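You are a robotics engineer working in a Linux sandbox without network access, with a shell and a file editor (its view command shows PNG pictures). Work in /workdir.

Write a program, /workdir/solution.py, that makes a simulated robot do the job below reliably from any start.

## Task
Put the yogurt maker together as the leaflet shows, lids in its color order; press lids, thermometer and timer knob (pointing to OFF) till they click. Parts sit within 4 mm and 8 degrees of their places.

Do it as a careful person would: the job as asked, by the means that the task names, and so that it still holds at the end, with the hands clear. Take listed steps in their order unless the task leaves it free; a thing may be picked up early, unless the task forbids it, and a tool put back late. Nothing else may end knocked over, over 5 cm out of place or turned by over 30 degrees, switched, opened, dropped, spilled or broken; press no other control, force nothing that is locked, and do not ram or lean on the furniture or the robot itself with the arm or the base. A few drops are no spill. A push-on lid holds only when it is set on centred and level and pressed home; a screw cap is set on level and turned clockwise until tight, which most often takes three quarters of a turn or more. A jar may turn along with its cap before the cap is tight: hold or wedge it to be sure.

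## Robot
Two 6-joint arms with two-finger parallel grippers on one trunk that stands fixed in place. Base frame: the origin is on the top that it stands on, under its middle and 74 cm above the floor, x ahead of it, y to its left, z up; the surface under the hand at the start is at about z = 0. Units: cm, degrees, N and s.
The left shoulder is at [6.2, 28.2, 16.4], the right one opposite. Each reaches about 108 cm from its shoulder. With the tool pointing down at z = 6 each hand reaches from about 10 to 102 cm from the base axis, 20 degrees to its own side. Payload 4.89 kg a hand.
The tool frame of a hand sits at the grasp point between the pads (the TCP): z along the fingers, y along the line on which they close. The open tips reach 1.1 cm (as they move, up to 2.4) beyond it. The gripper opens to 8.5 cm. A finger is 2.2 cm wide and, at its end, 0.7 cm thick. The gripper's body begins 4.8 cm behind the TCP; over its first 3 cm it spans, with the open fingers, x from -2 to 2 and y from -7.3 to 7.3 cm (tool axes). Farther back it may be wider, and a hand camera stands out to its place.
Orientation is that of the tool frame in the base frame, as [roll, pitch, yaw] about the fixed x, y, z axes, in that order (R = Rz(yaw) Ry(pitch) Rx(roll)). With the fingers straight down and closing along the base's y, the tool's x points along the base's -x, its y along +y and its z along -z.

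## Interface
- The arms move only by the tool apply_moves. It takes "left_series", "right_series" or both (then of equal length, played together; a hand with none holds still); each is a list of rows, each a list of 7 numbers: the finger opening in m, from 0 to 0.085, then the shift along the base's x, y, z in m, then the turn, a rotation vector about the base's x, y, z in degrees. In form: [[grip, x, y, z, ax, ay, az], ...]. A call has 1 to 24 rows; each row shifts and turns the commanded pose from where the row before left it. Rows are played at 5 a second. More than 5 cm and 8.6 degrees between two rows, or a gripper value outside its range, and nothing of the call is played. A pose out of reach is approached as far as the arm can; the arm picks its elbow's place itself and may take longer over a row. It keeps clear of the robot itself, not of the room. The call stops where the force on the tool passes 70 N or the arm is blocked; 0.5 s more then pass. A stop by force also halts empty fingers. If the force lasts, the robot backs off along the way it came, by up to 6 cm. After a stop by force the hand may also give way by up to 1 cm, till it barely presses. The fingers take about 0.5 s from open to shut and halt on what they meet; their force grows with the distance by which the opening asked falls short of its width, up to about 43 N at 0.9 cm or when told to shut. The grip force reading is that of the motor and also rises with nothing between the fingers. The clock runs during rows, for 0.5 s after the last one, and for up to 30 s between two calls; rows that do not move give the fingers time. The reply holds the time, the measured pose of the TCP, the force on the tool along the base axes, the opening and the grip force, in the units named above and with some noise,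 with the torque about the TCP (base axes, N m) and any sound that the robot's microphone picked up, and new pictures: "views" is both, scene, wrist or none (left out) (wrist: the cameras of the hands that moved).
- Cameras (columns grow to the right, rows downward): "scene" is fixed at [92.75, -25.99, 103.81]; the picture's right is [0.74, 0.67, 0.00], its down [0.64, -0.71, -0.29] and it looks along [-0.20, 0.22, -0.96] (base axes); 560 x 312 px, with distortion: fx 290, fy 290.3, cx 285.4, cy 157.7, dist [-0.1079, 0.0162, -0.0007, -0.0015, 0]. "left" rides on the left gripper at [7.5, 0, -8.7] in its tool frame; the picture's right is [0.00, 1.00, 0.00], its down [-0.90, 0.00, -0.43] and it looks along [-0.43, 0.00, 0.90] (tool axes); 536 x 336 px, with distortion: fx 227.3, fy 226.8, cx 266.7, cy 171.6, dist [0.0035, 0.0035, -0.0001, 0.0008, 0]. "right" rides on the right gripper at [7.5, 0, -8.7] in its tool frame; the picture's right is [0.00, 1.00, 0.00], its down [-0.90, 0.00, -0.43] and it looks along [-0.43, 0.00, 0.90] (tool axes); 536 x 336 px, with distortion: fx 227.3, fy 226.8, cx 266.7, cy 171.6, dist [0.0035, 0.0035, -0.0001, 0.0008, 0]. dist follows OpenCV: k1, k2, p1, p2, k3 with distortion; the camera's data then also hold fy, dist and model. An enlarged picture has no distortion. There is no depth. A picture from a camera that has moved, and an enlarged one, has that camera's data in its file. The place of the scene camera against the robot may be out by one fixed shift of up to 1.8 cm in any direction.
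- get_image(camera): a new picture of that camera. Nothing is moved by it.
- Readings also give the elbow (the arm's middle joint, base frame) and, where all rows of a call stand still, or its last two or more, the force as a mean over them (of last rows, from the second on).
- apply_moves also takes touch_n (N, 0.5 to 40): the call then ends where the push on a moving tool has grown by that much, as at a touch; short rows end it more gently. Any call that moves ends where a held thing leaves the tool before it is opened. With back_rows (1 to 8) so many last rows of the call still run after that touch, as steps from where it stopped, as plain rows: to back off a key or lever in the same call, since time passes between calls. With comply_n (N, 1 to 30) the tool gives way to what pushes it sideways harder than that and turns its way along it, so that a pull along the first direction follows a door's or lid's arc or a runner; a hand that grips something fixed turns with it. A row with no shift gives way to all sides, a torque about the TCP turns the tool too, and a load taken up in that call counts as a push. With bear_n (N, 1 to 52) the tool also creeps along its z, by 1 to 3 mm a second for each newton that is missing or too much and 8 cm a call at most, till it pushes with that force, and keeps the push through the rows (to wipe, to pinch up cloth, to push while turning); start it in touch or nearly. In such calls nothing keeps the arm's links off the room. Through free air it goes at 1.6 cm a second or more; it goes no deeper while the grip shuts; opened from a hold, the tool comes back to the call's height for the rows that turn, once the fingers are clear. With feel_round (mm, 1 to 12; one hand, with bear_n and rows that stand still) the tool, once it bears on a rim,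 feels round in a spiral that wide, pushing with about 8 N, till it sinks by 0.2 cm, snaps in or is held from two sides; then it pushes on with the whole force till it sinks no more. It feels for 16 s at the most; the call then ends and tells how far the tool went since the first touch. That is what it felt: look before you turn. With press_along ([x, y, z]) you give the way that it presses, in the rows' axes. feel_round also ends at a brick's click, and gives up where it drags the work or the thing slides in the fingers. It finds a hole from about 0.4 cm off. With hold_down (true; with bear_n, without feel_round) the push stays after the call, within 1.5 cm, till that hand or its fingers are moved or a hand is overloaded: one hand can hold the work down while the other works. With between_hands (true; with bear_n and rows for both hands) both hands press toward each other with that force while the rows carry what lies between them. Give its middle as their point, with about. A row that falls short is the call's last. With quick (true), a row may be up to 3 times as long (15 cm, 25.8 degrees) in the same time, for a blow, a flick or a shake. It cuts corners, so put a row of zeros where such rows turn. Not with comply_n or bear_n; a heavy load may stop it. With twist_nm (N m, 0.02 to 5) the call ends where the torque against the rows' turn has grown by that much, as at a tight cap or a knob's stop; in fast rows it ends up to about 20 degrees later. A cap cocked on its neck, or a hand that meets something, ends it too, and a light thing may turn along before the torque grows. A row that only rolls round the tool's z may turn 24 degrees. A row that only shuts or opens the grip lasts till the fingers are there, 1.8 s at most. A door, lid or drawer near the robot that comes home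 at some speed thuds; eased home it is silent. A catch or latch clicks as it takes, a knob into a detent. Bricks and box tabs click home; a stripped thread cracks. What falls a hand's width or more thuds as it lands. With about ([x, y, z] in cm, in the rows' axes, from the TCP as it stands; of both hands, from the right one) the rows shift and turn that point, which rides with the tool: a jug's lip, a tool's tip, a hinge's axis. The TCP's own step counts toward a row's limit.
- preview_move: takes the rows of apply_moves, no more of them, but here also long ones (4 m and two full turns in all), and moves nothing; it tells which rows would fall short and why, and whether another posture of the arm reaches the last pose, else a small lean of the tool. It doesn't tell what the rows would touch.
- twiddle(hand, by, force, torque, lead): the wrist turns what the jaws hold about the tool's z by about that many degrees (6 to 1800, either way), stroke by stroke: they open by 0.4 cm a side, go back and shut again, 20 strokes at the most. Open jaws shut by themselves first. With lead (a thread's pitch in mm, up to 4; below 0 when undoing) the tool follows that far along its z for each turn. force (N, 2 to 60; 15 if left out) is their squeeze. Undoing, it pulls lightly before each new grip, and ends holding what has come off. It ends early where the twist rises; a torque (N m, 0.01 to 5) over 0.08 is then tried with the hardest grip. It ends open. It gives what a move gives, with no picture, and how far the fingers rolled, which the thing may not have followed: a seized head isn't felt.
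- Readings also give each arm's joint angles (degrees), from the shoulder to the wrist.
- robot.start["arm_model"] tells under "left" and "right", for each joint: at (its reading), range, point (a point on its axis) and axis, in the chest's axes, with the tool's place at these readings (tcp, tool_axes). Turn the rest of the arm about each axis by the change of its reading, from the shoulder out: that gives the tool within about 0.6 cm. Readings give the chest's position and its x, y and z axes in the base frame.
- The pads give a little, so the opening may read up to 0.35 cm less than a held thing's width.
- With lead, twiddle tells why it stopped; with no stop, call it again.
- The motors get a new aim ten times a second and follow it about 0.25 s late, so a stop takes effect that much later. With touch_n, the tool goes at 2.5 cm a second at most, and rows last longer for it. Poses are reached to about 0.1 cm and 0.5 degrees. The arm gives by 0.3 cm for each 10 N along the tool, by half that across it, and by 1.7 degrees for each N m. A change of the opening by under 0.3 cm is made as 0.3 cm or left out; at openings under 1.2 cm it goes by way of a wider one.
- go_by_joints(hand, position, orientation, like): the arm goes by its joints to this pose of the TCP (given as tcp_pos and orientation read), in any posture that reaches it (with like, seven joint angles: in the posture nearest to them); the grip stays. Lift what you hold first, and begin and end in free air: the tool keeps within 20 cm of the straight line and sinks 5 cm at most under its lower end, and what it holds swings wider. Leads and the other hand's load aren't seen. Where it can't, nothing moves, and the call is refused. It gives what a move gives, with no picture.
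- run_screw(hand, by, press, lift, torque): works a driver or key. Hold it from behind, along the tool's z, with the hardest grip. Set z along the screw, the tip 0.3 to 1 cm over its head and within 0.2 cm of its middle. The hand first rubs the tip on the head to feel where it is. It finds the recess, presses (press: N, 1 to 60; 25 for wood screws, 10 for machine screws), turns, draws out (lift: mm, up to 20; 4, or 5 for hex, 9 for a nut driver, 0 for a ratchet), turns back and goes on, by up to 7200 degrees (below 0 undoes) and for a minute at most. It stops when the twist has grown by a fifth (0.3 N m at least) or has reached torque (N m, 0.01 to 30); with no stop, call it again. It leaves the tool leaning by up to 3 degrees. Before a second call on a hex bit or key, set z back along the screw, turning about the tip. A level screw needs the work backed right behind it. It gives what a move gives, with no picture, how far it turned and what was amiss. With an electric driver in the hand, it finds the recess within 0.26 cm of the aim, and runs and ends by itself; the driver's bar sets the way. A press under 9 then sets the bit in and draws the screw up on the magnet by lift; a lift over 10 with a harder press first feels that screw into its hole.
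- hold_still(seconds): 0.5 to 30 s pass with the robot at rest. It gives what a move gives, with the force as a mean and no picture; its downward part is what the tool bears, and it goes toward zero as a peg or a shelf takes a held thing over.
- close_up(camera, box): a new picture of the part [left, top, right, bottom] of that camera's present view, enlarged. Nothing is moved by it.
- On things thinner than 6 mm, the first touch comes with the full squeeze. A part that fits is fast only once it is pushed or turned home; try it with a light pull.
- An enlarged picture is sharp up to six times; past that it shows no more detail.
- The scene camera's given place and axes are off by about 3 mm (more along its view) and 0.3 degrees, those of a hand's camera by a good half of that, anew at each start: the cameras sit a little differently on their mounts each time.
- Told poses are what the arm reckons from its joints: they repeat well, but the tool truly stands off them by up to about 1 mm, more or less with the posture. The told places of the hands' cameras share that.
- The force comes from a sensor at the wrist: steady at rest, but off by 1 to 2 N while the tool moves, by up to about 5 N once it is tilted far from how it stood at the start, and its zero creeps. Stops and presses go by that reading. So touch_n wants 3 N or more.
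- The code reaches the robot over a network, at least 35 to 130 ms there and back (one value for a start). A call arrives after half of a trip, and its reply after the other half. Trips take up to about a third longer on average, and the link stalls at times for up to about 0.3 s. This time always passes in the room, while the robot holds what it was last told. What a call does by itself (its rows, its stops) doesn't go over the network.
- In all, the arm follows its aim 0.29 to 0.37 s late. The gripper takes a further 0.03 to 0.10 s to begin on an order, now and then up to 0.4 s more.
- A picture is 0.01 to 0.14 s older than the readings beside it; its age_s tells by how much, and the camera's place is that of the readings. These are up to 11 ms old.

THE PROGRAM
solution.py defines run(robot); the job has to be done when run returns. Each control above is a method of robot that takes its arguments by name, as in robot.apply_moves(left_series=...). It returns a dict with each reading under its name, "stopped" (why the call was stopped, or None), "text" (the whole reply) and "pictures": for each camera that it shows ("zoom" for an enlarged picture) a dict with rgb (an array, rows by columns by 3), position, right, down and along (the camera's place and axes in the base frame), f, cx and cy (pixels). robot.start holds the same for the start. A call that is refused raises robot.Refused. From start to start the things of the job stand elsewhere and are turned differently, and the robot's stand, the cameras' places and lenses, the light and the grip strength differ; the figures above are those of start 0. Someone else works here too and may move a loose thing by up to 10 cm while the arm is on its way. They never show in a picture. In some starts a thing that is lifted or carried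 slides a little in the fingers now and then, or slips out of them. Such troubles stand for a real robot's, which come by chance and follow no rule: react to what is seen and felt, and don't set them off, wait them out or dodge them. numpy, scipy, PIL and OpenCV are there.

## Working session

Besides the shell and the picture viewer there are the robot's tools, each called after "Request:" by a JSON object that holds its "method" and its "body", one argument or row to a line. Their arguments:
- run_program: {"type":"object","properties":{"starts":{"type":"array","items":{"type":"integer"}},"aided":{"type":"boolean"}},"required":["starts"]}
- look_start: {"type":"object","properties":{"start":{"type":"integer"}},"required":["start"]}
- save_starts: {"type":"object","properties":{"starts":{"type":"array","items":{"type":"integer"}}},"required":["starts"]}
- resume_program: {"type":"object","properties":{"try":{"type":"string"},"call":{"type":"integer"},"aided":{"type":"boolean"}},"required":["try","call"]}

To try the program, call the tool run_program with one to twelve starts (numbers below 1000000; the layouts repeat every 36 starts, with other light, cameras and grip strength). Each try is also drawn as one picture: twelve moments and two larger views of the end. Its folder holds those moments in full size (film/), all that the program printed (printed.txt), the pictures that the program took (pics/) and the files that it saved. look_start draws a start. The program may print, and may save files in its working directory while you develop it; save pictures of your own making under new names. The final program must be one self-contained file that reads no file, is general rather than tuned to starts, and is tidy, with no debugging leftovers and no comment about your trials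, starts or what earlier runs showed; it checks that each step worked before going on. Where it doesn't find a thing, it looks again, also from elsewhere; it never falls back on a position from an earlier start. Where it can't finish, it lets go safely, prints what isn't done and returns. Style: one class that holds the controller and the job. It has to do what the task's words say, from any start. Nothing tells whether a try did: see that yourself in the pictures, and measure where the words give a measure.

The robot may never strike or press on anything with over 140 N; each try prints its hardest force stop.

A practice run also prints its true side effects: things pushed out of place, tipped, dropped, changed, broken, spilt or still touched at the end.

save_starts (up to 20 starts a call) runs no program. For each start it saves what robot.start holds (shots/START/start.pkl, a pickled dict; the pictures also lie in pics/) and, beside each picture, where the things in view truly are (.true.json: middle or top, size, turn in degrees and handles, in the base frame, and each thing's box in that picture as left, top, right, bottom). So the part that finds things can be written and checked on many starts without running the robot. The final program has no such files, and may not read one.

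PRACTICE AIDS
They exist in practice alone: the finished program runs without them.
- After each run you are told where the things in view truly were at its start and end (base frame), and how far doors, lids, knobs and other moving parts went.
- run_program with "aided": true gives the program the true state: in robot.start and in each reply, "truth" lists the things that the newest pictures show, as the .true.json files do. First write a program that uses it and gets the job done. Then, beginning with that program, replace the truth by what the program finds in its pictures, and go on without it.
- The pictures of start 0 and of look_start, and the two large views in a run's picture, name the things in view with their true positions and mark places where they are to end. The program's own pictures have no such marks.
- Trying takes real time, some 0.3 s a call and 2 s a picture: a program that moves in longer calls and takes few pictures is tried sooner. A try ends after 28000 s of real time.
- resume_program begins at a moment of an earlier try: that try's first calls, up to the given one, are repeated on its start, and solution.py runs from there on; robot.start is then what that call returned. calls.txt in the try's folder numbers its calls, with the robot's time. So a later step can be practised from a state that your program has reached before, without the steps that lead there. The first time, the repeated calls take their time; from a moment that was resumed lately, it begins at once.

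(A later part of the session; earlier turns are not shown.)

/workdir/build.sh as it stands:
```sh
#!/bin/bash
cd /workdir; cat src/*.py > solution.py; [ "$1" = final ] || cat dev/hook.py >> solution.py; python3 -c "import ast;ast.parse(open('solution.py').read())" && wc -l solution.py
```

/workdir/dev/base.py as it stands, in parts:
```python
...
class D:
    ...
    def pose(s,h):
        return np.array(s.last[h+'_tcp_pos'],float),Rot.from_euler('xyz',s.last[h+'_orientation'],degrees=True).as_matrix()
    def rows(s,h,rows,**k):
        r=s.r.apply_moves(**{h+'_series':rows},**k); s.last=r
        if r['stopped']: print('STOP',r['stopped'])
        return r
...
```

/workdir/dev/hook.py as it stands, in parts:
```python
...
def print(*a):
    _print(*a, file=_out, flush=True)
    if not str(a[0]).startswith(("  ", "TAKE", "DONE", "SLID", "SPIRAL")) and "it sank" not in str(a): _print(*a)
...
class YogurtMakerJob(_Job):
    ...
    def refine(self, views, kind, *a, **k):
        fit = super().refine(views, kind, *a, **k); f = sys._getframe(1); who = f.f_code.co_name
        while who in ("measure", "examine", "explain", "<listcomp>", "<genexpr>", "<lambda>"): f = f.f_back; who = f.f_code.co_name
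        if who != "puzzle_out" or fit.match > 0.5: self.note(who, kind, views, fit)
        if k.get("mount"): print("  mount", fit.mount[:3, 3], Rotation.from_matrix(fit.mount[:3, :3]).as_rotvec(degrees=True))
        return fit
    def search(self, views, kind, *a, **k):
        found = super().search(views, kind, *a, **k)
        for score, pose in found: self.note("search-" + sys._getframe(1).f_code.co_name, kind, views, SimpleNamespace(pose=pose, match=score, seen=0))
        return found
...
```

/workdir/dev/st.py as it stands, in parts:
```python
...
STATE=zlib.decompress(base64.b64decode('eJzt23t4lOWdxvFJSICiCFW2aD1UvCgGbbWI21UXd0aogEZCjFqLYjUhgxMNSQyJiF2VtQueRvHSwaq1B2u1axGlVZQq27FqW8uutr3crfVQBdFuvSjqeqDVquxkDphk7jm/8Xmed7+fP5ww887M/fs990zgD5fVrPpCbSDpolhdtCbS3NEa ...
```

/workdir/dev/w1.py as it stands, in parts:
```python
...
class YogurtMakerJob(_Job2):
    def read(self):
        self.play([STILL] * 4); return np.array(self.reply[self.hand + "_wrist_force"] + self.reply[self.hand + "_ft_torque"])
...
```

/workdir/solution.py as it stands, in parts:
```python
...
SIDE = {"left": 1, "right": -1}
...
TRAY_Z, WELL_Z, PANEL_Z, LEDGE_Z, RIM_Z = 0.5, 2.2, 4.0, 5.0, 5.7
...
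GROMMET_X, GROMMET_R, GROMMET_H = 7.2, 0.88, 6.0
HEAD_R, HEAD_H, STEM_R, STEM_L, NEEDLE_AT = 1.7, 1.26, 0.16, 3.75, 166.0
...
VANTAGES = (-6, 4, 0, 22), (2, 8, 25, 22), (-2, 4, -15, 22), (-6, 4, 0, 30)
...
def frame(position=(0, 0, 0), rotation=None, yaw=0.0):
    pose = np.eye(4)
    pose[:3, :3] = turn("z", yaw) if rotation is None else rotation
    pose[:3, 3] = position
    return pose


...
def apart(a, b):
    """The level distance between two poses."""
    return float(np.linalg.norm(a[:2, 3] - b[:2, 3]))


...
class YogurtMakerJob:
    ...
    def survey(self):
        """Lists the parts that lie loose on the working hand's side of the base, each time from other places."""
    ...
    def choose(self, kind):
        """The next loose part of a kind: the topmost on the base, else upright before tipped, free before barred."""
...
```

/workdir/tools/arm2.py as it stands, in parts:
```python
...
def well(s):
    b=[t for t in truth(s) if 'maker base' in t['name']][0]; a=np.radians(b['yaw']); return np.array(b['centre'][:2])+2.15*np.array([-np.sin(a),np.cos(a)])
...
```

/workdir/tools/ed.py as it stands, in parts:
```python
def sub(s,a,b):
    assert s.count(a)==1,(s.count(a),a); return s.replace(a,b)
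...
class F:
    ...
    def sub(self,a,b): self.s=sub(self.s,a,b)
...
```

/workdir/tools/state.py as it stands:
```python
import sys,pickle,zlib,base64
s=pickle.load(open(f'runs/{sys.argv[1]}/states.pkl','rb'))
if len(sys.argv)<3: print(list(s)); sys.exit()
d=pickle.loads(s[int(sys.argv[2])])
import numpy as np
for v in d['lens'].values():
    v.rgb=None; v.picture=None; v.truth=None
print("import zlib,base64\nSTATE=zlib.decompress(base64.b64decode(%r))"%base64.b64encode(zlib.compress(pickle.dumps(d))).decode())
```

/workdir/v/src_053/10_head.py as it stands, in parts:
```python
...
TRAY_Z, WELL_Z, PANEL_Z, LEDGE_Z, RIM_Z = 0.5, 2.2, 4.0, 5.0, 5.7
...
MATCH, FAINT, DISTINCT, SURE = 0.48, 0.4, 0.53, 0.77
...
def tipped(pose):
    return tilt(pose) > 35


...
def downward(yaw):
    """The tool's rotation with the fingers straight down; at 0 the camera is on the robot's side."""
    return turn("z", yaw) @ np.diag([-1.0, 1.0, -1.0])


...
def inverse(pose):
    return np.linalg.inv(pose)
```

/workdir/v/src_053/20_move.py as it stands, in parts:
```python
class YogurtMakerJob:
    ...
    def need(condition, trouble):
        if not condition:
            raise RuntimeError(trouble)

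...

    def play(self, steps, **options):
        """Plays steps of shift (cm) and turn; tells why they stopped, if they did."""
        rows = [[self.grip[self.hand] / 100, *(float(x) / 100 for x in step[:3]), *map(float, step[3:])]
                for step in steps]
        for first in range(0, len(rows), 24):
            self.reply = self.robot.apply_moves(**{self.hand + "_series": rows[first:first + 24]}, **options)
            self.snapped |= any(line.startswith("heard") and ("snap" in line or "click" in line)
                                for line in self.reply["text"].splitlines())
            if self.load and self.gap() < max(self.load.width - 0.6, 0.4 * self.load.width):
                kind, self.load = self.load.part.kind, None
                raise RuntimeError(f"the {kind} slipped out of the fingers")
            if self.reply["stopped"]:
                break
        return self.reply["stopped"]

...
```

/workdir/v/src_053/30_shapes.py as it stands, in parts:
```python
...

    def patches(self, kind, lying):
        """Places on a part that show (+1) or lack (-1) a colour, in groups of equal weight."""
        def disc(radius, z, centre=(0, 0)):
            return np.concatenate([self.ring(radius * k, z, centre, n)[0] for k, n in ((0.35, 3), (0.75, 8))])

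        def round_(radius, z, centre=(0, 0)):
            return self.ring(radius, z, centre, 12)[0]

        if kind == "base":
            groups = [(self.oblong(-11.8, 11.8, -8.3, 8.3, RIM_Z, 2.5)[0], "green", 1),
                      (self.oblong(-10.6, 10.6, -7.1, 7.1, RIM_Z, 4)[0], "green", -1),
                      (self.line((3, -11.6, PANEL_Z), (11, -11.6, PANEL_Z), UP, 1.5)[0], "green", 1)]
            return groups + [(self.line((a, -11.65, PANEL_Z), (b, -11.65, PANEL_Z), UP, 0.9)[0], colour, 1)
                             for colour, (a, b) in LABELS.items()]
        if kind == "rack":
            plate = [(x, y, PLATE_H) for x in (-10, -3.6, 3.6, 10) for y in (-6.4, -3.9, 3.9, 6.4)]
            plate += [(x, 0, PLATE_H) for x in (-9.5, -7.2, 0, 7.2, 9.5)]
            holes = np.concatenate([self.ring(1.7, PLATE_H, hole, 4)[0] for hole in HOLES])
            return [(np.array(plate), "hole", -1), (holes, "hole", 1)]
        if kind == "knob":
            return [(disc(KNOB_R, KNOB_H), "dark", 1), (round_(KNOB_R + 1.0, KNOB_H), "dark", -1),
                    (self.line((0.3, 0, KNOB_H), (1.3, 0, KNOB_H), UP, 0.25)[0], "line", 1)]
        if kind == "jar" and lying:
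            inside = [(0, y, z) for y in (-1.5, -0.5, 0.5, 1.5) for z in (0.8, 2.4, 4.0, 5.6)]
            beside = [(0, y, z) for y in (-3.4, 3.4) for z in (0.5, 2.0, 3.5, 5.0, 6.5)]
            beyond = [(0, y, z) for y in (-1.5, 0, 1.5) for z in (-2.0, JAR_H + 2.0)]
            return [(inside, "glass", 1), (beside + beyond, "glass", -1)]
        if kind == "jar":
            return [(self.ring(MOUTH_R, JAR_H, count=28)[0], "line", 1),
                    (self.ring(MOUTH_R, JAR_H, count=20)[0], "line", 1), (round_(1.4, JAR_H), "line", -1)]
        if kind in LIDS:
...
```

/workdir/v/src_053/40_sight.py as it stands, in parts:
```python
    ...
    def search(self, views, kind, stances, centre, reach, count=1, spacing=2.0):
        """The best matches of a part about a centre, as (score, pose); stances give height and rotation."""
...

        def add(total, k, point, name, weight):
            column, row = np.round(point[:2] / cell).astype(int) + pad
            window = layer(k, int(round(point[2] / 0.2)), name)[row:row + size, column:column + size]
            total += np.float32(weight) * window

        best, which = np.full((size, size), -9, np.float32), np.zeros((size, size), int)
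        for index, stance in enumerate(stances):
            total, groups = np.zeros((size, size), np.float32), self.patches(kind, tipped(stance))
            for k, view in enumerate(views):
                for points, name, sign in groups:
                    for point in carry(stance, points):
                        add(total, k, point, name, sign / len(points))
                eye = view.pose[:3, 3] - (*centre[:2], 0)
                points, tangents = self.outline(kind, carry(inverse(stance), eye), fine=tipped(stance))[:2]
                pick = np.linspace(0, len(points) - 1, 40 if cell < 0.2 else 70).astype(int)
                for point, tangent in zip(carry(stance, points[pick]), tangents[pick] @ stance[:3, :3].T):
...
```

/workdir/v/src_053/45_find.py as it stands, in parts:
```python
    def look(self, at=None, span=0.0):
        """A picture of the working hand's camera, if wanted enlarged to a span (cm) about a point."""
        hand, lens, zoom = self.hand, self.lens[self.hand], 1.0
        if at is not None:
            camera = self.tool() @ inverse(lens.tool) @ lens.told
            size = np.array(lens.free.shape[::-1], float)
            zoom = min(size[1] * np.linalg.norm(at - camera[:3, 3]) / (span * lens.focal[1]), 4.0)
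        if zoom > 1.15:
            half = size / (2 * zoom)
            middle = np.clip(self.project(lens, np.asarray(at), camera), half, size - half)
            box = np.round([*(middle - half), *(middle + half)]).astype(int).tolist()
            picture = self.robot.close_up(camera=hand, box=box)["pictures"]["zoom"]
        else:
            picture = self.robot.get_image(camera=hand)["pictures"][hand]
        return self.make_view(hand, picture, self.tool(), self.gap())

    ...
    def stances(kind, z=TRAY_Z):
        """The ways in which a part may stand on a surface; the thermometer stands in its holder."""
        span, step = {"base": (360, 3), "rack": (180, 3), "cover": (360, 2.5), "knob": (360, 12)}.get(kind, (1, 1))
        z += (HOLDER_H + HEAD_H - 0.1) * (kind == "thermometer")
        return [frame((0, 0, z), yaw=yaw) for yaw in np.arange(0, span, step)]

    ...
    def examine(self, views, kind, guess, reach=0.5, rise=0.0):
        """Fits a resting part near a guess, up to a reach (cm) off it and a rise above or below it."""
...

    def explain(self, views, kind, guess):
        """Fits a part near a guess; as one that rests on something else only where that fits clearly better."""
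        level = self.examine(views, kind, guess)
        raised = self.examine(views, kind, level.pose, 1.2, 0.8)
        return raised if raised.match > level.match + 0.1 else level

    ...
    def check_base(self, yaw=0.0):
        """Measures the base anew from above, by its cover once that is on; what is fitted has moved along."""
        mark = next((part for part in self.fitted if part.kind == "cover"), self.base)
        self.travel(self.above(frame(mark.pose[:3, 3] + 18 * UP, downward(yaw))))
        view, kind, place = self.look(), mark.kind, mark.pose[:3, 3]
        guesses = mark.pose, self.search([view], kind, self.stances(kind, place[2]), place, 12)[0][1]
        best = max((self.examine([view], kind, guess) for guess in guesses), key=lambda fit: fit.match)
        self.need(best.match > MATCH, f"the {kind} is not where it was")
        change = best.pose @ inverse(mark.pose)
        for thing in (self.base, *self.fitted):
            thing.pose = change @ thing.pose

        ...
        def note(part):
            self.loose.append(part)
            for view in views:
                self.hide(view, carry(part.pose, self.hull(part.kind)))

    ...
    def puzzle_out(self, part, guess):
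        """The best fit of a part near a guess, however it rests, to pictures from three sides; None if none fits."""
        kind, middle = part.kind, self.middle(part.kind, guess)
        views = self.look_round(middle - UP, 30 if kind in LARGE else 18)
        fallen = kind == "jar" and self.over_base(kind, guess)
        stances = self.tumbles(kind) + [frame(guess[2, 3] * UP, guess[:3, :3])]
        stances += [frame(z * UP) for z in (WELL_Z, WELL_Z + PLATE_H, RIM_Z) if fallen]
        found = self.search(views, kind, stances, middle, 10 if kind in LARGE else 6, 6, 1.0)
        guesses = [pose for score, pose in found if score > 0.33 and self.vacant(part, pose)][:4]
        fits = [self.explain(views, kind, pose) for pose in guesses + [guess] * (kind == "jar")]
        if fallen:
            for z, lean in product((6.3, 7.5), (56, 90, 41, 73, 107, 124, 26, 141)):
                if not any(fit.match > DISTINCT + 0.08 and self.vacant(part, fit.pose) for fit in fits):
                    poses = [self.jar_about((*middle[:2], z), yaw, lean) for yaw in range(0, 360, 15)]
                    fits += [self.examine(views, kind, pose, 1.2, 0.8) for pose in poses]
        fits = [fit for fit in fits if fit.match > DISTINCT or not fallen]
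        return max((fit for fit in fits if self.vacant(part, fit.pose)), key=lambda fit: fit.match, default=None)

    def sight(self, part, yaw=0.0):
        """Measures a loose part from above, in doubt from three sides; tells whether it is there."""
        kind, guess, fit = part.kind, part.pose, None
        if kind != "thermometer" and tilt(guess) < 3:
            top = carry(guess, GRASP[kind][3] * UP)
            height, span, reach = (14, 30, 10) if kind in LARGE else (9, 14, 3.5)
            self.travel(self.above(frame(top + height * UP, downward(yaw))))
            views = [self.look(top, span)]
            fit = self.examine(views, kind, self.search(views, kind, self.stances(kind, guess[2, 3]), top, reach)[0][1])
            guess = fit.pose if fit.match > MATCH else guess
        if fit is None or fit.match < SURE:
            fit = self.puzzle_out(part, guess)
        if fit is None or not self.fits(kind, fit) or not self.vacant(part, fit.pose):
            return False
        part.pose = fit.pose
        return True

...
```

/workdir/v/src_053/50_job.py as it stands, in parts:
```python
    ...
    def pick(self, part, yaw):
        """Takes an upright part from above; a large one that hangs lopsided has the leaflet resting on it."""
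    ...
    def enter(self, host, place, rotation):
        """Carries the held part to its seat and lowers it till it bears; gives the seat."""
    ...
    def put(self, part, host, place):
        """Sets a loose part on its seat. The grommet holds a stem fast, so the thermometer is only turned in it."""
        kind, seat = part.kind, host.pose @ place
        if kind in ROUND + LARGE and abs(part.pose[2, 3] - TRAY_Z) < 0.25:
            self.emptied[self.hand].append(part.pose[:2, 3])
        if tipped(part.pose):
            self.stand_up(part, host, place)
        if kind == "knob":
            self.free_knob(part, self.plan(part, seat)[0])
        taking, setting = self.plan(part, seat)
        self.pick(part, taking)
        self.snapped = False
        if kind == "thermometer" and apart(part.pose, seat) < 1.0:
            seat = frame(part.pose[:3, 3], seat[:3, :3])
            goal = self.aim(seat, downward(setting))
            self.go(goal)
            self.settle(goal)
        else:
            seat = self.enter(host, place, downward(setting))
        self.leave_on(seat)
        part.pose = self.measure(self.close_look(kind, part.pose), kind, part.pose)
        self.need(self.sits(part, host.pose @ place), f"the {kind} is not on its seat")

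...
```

```bash
cd /workdir && cat > /tmp/e.py <<'EOF'
exec(open('tools/ed.py').read())
with F('src/20_move.py') as f:
    f.sub('''    def play(self, steps, **options):''', '''    def listen(self, reply):
        """Notes a click that a reply tells of, and hands the reply on."""
        self.snapped |= any(line.startswith("heard") and ("snap" in line or "click" in line)
                            for line in reply["text"].splitlines())
        return reply

    def play(self, steps, **options):''')
    f.sub('''            self.reply = self.robot.apply_moves(**{self.hand + "_series": rows[first:first + 24]}, **options)
            self.snapped |= any(line.startswith("heard") and ("snap" in line or "click" in line)
                                for line in self.reply["text"].splitlines())
''', '''            series = {self.hand + "_series": rows[first:first + 24]}
            self.reply = self.listen(self.robot.apply_moves(**series, **options))
''')
with F('src/30_shapes.py') as f:
    f.sub('''    def patches(self, kind, lying):
        """Places on a part that show (+1) or lack (-1) a colour, in groups of equal weight."""''',
'''    def patches(self, kind, stance):
        """Places on a part that show (+1) or lack (-1) a colour, in groups of equal weight.

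        The rack's holes are dark on the tray, but not over the shiny well.
        """''')
    f.sub('''            return [(np.array(plate), "hole", -1), (holes, "hole", 1)]''',
'''            colour, sign = ("green", 1) if stance[2, 3] > TRAY_Z + 1 else ("hole", -1)
            return [(np.array(plate), colour, sign), (holes, colour, -sign)]''')
    f.sub('''if kind == "jar" and lying:''', '''if kind == "jar" and tipped(stance):''')
with F('src/40_sight.py') as f:
    f.sub('self.patches(kind, tipped(stance))', 'self.patches(kind, stance)')
with F('src/45_find.py') as f:
    f.sub('''self.robot.close_up(camera=hand, box=box)["pictures"]''', '''self.listen(self.robot.close_up(camera=hand, box=box))["pictures"]''')
    f.sub('''self.robot.get_image(camera=hand)["pictures"]''', '''self.listen(self.robot.get_image(camera=hand))["pictures"]''')
    f.sub('''    def explain(self, views, kind, guess):''', '''    def locate(self, view, kind, guess, reach):
        """Fits an upright part at a guess or, if that fits better, elsewhere within a reach of it."""
        found = self.search([view], kind, self.stances(kind, guess[2, 3]), guess[:3, 3], reach)[0][1]
        return max((self.examine([view], kind, pose) for pose in (guess, found)), key=lambda fit: fit.match)

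    def explain(self, views, kind, guess):''')
    f.sub('''        view, kind, place = self.look(), mark.kind, mark.pose[:3, 3]
        guesses = mark.pose, self.search([view], kind, self.stances(kind, place[2]), place, 12)[0][1]
        best = max((self.examine([view], kind, guess) for guess in guesses), key=lambda fit: fit.match)
        self.need(best.match > MATCH, f"the {kind} is not where it was")
        change = best.pose @ inverse(mark.pose)''', '''        fit = self.locate(self.look(), mark.kind, mark.pose, 12)
        self.need(fit.match > MATCH, f"the {mark.kind} is not where it was")
        change = fit.pose @ inverse(mark.pose)''')
    f.sub('''            views = [self.look(top, span)]
            fit = self.examine(views, kind, self.search(views, kind, self.stances(kind, guess[2, 3]), top, reach)[0][1])
''', '''            fit = self.locate(self.look(top, span), kind, guess, reach)
''')
    f.sub('''[guess] * (kind == "jar")]''', '''[guess] * (kind != "thermometer")]''')
with F('src/50_job.py') as f:
    f.sub('''        self.pick(part, taking)
        self.snapped = False
''', '''        self.pick(part, taking)
''')
    f.sub('''        else:
            seat = self.enter(host, place, downward(setting))''', '''        else:
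            self.snapped = False
            seat = self.enter(host, place, downward(setting))''')
with F('dev/hook.py') as f:
    f.sub('''("measure", "examine", "explain",''', '''("measure", "examine", "explain", "locate",''')
    f.sub('''self.note("search-" + sys._getframe(1).f_code.co_name,''', '''self.note("search-" + sys._getframe(1 + (sys._getframe(1).f_code.co_name == "locate")).f_code.co_name,''')
EOF
python3 /tmp/e.py && ./build.sh && awk 'length>120' src/*.py; ls dev; for f in $(ls -t dev/*.py | grep -v hook | head -2); do echo "## $f"; cut -c1-200 $f | head -40; done; python3 tools/state.py 054_start190; python3 tools/state.py 054_start181;  sed -n 108,118p runs/053_start190/calls.txt
```

```text
1436 solution.py
base.py
d1.py
d2.py
d3.py
d4.py
d5.py
d5_oracle.py
hook.py
r1.py
r2.py
s1.py
s2.py
s3.py
slip.py
st.py
w1.py
w2.py
x0.py
x1.py
x2.py
x3.py
x4.py
x5.py
x6.py
## dev/w2.py

UNLADEN = {"rack": 0, "cover": 0}
_Job2 = YogurtMakerJob
class YogurtMakerJob(_Job2):
    def draw_out(self, part):
        a = self.tool(); f = self.feel
        def feel(goal, *x):
            left = f(goal, *x); print("DRAWN", part.kind, self.tool()[:3, 3] - a[:3, 3], round(left, 2)); return left
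        self.feel = feel
        try: super().draw_out(part)
        finally: del self.feel
    def assemble(self):
        self.find_base()
        for kind, z in (("rack", WELL_Z), ("cover", LEDGE_Z)):
            self.fit(kind, self.base, frame((0, 0, z)))
## dev/st.py
import zlib,base64
STATE=zlib.decompress(base64.b64decode('eJzt23t4lOWdxvFJSICiCFW2aD1UvCgGbbWI21UXd0aogEZCjFqLYjUhgxMNSQyJiF2VtQueRvHSwaq1B2u1axGlVZQq27FqW8uutr3crfVQBdFuvSjqeqDVquxkDphk7jm/8Xmed7+fP5ww887M/fs990zgD5fV
[65, 93, 127, 148, 170, 195, 220, 275, 331, 371, 404, 442, 477, 508, 539, 627]
[61, 85, 119, 145, 168, 197, 220, 248, 292, 332, 363, 400, 437, 475, 513, 601]
108 195.3 s apply_moves
109 198.3 s apply_moves
110 206.7 s apply_moves
111 207.8 s apply_moves
112 209.3 s apply_moves
113 210.6 s apply_moves
114 210.7 s get_image
115 212.0 s apply_moves
116 213.3 s apply_moves
117 218.8 s apply_moves
118 220.3 s apply_moves
```

```bash
cd /workdir && python3 tools/state.py 054_start190 65 > dev/st.py && cat > dev/y1.py <<'EOF'

_Job2 = YogurtMakerJob
class YogurtMakerJob(_Job2):
    def __init__(self, robot):
        self.robot, self.reply = robot, robot.r.hold_still(seconds=0.5)
        self.__dict__.update(pickle.loads(STATE)); self.bare = []
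        self.vantages = {hand: cycle(VANTAGES) for hand in SIDE}; self.grip["right"] = 4.9
    def sits(self, part, seat):
        self.n = getattr(self, "n", 0) + 1
        ok = _Job.sits(part, seat); print("SITS", part.kind, ok, round(apart(part.pose, seat), 2)); return ok and self.n > 1
    def assemble(self):
        rack = self.choose("rack"); rack.pose = self.base.pose @ frame((1.0, -2.0, WELL_Z), yaw=185)
        self.survey()
        rack = self.fit("rack", self.base, frame((0, 0, WELL_Z)))
EOF
cat dev/st.py dev/y1.py >> solution.py
```

```text
(no output)
```

Request:
{"method": "resume_program", "body": {
  "try": "053_start190",
  "call": 115,
  "aided": true
}}

```text
start 190: the program ran to its end; ended at 291 s after 37 calls; force stops 0; side effects: none; picture: runs/057_start190/film.png
truly, at the start (base frame, cm): yogurt maker base middle [60.9, 3.2, 2.9], turned 87.0 degrees; jar rack middle [53.9, -23.4, 2.8], turned 90.0 degrees; yogurt jar middle [74.4, -31.2, 3.9], turned 90.0 degrees; yogurt jar middle [66.5, -31.2, 3.9], turned 90.0 degrees; yogurt jar middle [74.3, -23.3, 3.9], turned 90.0 degrees; yogurt jar middle [66.4, -23.3, 3.9], turned 90.0 degrees; yogurt jar middle [74.3, -15.4, 3.9], turned 90.0 degrees; yogurt jar middle [66.4, -15.4, 3.9], turned 90.0 degrees; clear cover middle [54.3, 32.0, 4.4], turned 90.0 degrees; red jar lid middle [67.2, 31.0, 1.1], turned 90.0 degrees; red jar lid middle [75.0, 39.0, 1.1], turned 90.0 degrees; yellow jar lid middle [75.0, 23.0, 1.1], turned 90.0 degrees; yellow jar lid middle [67.2, 39.0, 1.1], turned 90.0 degrees; blue jar lid middle [75.0, 31.0, 1.1], turned 90.0 degrees; blue jar lid middle [67.2, 23.0, 1.1], turned 90.0 degrees; dial thermometer middle [72.3, 45.8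, 3.4], turned 90.0 degrees
truly, at the end (base frame, cm): yogurt maker base middle [60.9, 3.2, 2.9], turned 87.0 degrees; jar rack middle [58.8, 3.3, 4.5], turned -92.0 degrees; yogurt jar middle [74.4, -31.2, 3.9], turned 90.0 degrees; yogurt jar middle [66.5, -31.2, 3.9], turned 90.0 degrees; yogurt jar middle [74.3, -23.3, 3.9], turned 90.0 degrees; yogurt jar middle [66.4, -23.3, 3.9], turned 90.0 degrees; yogurt jar middle [74.3, -15.4, 3.9], turned 90.0 degrees; yogurt jar middle [66.4, -15.4, 3.9], turned 90.0 degrees; clear cover middle [54.3, 32.0, 4.4], turned 90.0 degrees; red jar lid middle [67.2, 31.0, 1.1], turned 90.0 degrees; red jar lid middle [75.0, 39.0, 1.1], turned 90.0 degrees; yellow jar lid middle [75.0, 23.0, 1.1], turned 90.0 degrees; yellow jar lid middle [67.2, 39.0, 1.1], turned 90.0 degrees; blue jar lid middle [75.0, 31.0, 1.1], turned 90.0 degrees; blue jar lid middle [67.2, 23.0, 1.1], turned 90.0 degrees; dial thermometer middle [72.3, 45.8, 3.4], turned 90.0 degrees
SITS rack True 0.24
SITS rack True 0.04
```

```bash
cd /workdir && grep -v " jar " $(ls -d runs/* | tail -1)/log.txt | cut -c1-170 | head -50; ./build.sh; python3 tools/state.py 054_start181 513 > dev/st.py && cat > dev/y2.py <<'EOF'

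_Job2 = YogurtMakerJob
class YogurtMakerJob(_Job2):
    def __init__(self, robot):
        self.robot, self.reply = robot, robot.r.hold_still(seconds=0.5)
        self.__dict__.update(pickle.loads(STATE)); self.bare = []
        self.vantages = {hand: cycle(VANTAGES) for hand in SIDE}; self.grip["left"] = 4.5
    def sight(self, *a):
        self.snapped = True; return super().sight(*a)
    def assemble(self):
        cover = self.fitted[-1]; place = frame((GROMMET_X, 0, GROMMET_H + HEAD_H))
        self.choose("thermometer").pose = cover.pose @ place
        self.fit("thermometer", cover, place)
EOF
cat dev/st.py dev/y2.py >> solution.py
```

```text
  #2 c8 search-survey rack at [ 69.66 -19.94   0.5 ] yaw 3.0 tilt 0.0 m0.26 s0.00 err [ 11.06 -23.04  -1.7 ] yaw 96.0 truetilt 0
  #3 c10 search-sight rack at [58.45  2.97  2.2 ] yaw 87.0 tilt 0.0 m0.91 s0.00 err [-0.15 -0.13  0.  ] yaw -180.0 truetilt 0
  #3 c10 sight rack at [60.99  4.41  2.2 ] yaw -88.1 tilt 0.0 m0.22 s0.99 err [2.39 1.31 0.  ] yaw 4.9 truetilt 0
  #3 c10 sight rack at [58.46  3.14  2.2 ] yaw 87.5 tilt 0.0 m0.84 s1.00 err [-0.14  0.04  0.  ] yaw -179.5 truetilt 0
  #5 c14 search-check_base base at [58.91  3.06  0.  ] yaw 87.0 tilt 0.0 m0.68 s0.00 err [ 0.15 -0.25 -0.05] yaw 0.0 truetilt 0
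  #5 c14 check_base base at [58.67  3.31  0.  ] yaw 87.4 tilt 0.0 m0.84 s0.67 err [-0.08  0.01 -0.05] yaw 0.4 truetilt 0
  #5 c14 check_base base at [58.67  3.31  0.  ] yaw 87.4 tilt 0.0 m0.84 s0.67 err [-0.08  0.01 -0.05] yaw 0.4 truetilt 0
  #6 c16 search-sight rack at [58.46  2.89  2.2 ] yaw 87.0 tilt 0.0 m0.83 s0.00 err [-0.14 -0.21  0.  ] yaw -180.0 truetilt 0
  #6 c16 sight rack at [58.46  3.18  2.2 ] yaw 87.3 tilt 0.0 m0.83 s0.88 err [-0.14  0.08  0.  ] yaw -179.7 truetilt 0
  #6 c16 sight rack at [58.46  3.18  2.2 ] yaw 87.3 tilt 0.0 m0.83 s0.88 err [-0.14  0.08  0.  ] yaw -179.7 truetilt 0
SITS rack True 0.24
  c17 torque [-0.014, 0.002, -0.02] load None
TAKE rack c17 t=258.2 yaw 87 lean 0 room 2.66
  #7 c20 take rack at [58.45  3.14  2.2 ] yaw 87.4 tilt 0.0 m0.82 s0.68 err [-0.15  0.04  0.  ] yaw -179.6 truetilt 0
  #8 c23 take rack at [58.44  3.12  2.2 ] yaw 87.3 tilt 0.0 m0.73 s0.40 err [-0.06  0.02  0.  ] yaw -179.7 truetilt 0
  gap 2.68 held [0.05 0.07 3.55]
  #9 c26 check_load rack at [58.64  3.31 12.28] yaw 87.3 tilt 0.1 m0.71 s0.39 err [-0.16  0.01 -0.02] yaw -179.7 truetilt 0
  #9 c26 check_load rack at [58.65  3.33 12.23] yaw 87.4 tilt 0.1 m0.88 s0.41 err [-0.15  0.04 -0.07] yaw -179.6 truetilt 0
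  #9 c26 check_load rack at [58.65  3.34 12.25] yaw 87.4 tilt 0.3 m0.90 s0.41 err [-0.15  0.03 -0.05] yaw -179.6 truetilt 0
  load [-0.04  0.02  0.05] [-0.   -0.   -0.08] gap 2.68
  #10 c29 check_load rack at [58.56  3.29  6.4 ] yaw 87.5 tilt 0.1 m0.84 s0.41 err [-0.14 -0.01 -0.1 ] yaw -179.5 truetilt 0
  load [ 0.03  0.02 -0.  ] [-0.   -0.   -0.05] gap 2.68
  c31 sink left -0.06 F [-0.5, 0.7, 0.3] T [-0.03, -0.1, 0.03]
  #11 c34 put rack at [58.66  3.34  2.14] yaw 87.5 tilt 0.0 m0.77 s0.71 err [-0.14  0.04 -0.06] yaw 179.5 truetilt 0
SITS rack True 0.04
DONE rack c34 t=284.4 in base [0.03 0.01 2.14]
1436 solution.py
```

Request:
{"method": "resume_program", "body": {
  "try": "053_start181",
  "call": 608,
  "aided": true
}}

```text
start 181: the program ran to its end; ended at 983 s after 21 calls; force stops 0; side effects: none; picture: runs/058_start181/film.png
truly, at the start (base frame, cm): yogurt maker base middle [51.8, -10.5, 2.9], turned 89.0 degrees; jar rack middle [43.2, -37.6, 2.8], turned 89.0 degrees; yogurt jar middle [63.4, -45.7, 3.9], turned 89.0 degrees; yogurt jar middle [55.5, -45.6, 3.9], turned 89.0 degrees; yogurt jar middle [63.6, -37.8, 3.9], turned 89.0 degrees; yogurt jar middle [55.7, -37.7, 3.9], turned 89.0 degrees; yogurt jar middle [63.7, -29.9, 3.9], turned 89.0 degrees; yogurt jar middle [55.8, -29.8, 3.9], turned 89.0 degrees; clear cover middle [44.9, 18.6, 4.4], turned 90.0 degrees; red jar lid middle [57.8, 17.6, 1.1], turned 90.0 degrees; red jar lid middle [65.6, 25.6, 1.1], turned 90.0 degrees; yellow jar lid middle [66.3, 10.8, 1.1], turned -6.0 degrees; yellow jar lid middle [57.8, 25.6, 1.1], turned 90.0 degrees; blue jar lid middle [65.6, 17.6, 1.1], turned 90.0 degrees; blue jar lid middle [57.8, 9.6, 1.1],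 turned 90.0 degrees; dial thermometer middle [58.2, 31.8, 2.2], turned -139.0 degrees
truly, at the end (base frame, cm): yogurt maker base middle [51.8, -10.5, 2.9], turned 89.0 degrees; jar rack middle [49.6, -10.4, 4.5], turned 89.0 degrees; yogurt jar middle [53.5, -17.6, 5.6], turned 49.0 degrees; yogurt jar middle [45.7, -17.5, 5.6], turned 128.0 degrees; yogurt jar middle [53.6, -10.5, 5.6], turned 48.0 degrees; yogurt jar middle [45.9, -10.2, 5.6], turned 49.0 degrees; yogurt jar middle [53.6, -3.2, 5.6], turned -157.0 degrees; yogurt jar middle [45.9, -3.0, 5.6], turned 4.0 degrees; clear cover middle [49.7, -10.7, 8.9], turned 89.0 degrees; red jar lid middle [45.7, -17.5, 8.7], turned 89.0 degrees; red jar lid middle [53.5, -17.6, 8.7], turned 125.0 degrees; yellow jar lid middle [53.6, -10.5, 8.7], turned -58.0 degrees; yellow jar lid middle [45.9, -10.2, 8.7], turned 70.0 degrees; blue jar lid middle [53.6, -3.2, 8.7], turned 100.0 degrees; blue jar lid middle [45.9, -3.0, 8.7], turned 90.0 degrees; dial thermometer middle [49.9, -3.5, 9.8], turned 88.0 degrees
```

```bash
cd /workdir && ./build.sh final && cp -r src v/src_059 && ls -l --time-style=full-iso -d runs/05[2-8]* | awk '{print $7,$9}' | cut -c1-8,19-
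```

```text
1351 solution.py
07:32:19 runs/052_start120
07:38:02 runs/052_start17
07:33:21 runs/052_start22
07:32:20 runs/052_start48
07:33:10 runs/052_start5
07:29:04 runs/052_start54
08:09:53 runs/053_start180
08:23:46 runs/053_start181
08:11:15 runs/053_start182
08:13:34 runs/053_start183
08:12:05 runs/053_start184
08:08:31 runs/053_start185
08:07:28 runs/053_start186
08:09:04 runs/053_start187
08:07:52 runs/053_start188
08:11:34 runs/053_start189
07:54:57 runs/053_start190
08:10:32 runs/053_start191
17:44:09 runs/054_start181
17:45:18 runs/054_start190
18:10:55 runs/055_start181
21:30:11 runs/056_start181
21:41:34 runs/057_start190
21:43:07 runs/058_start181
```

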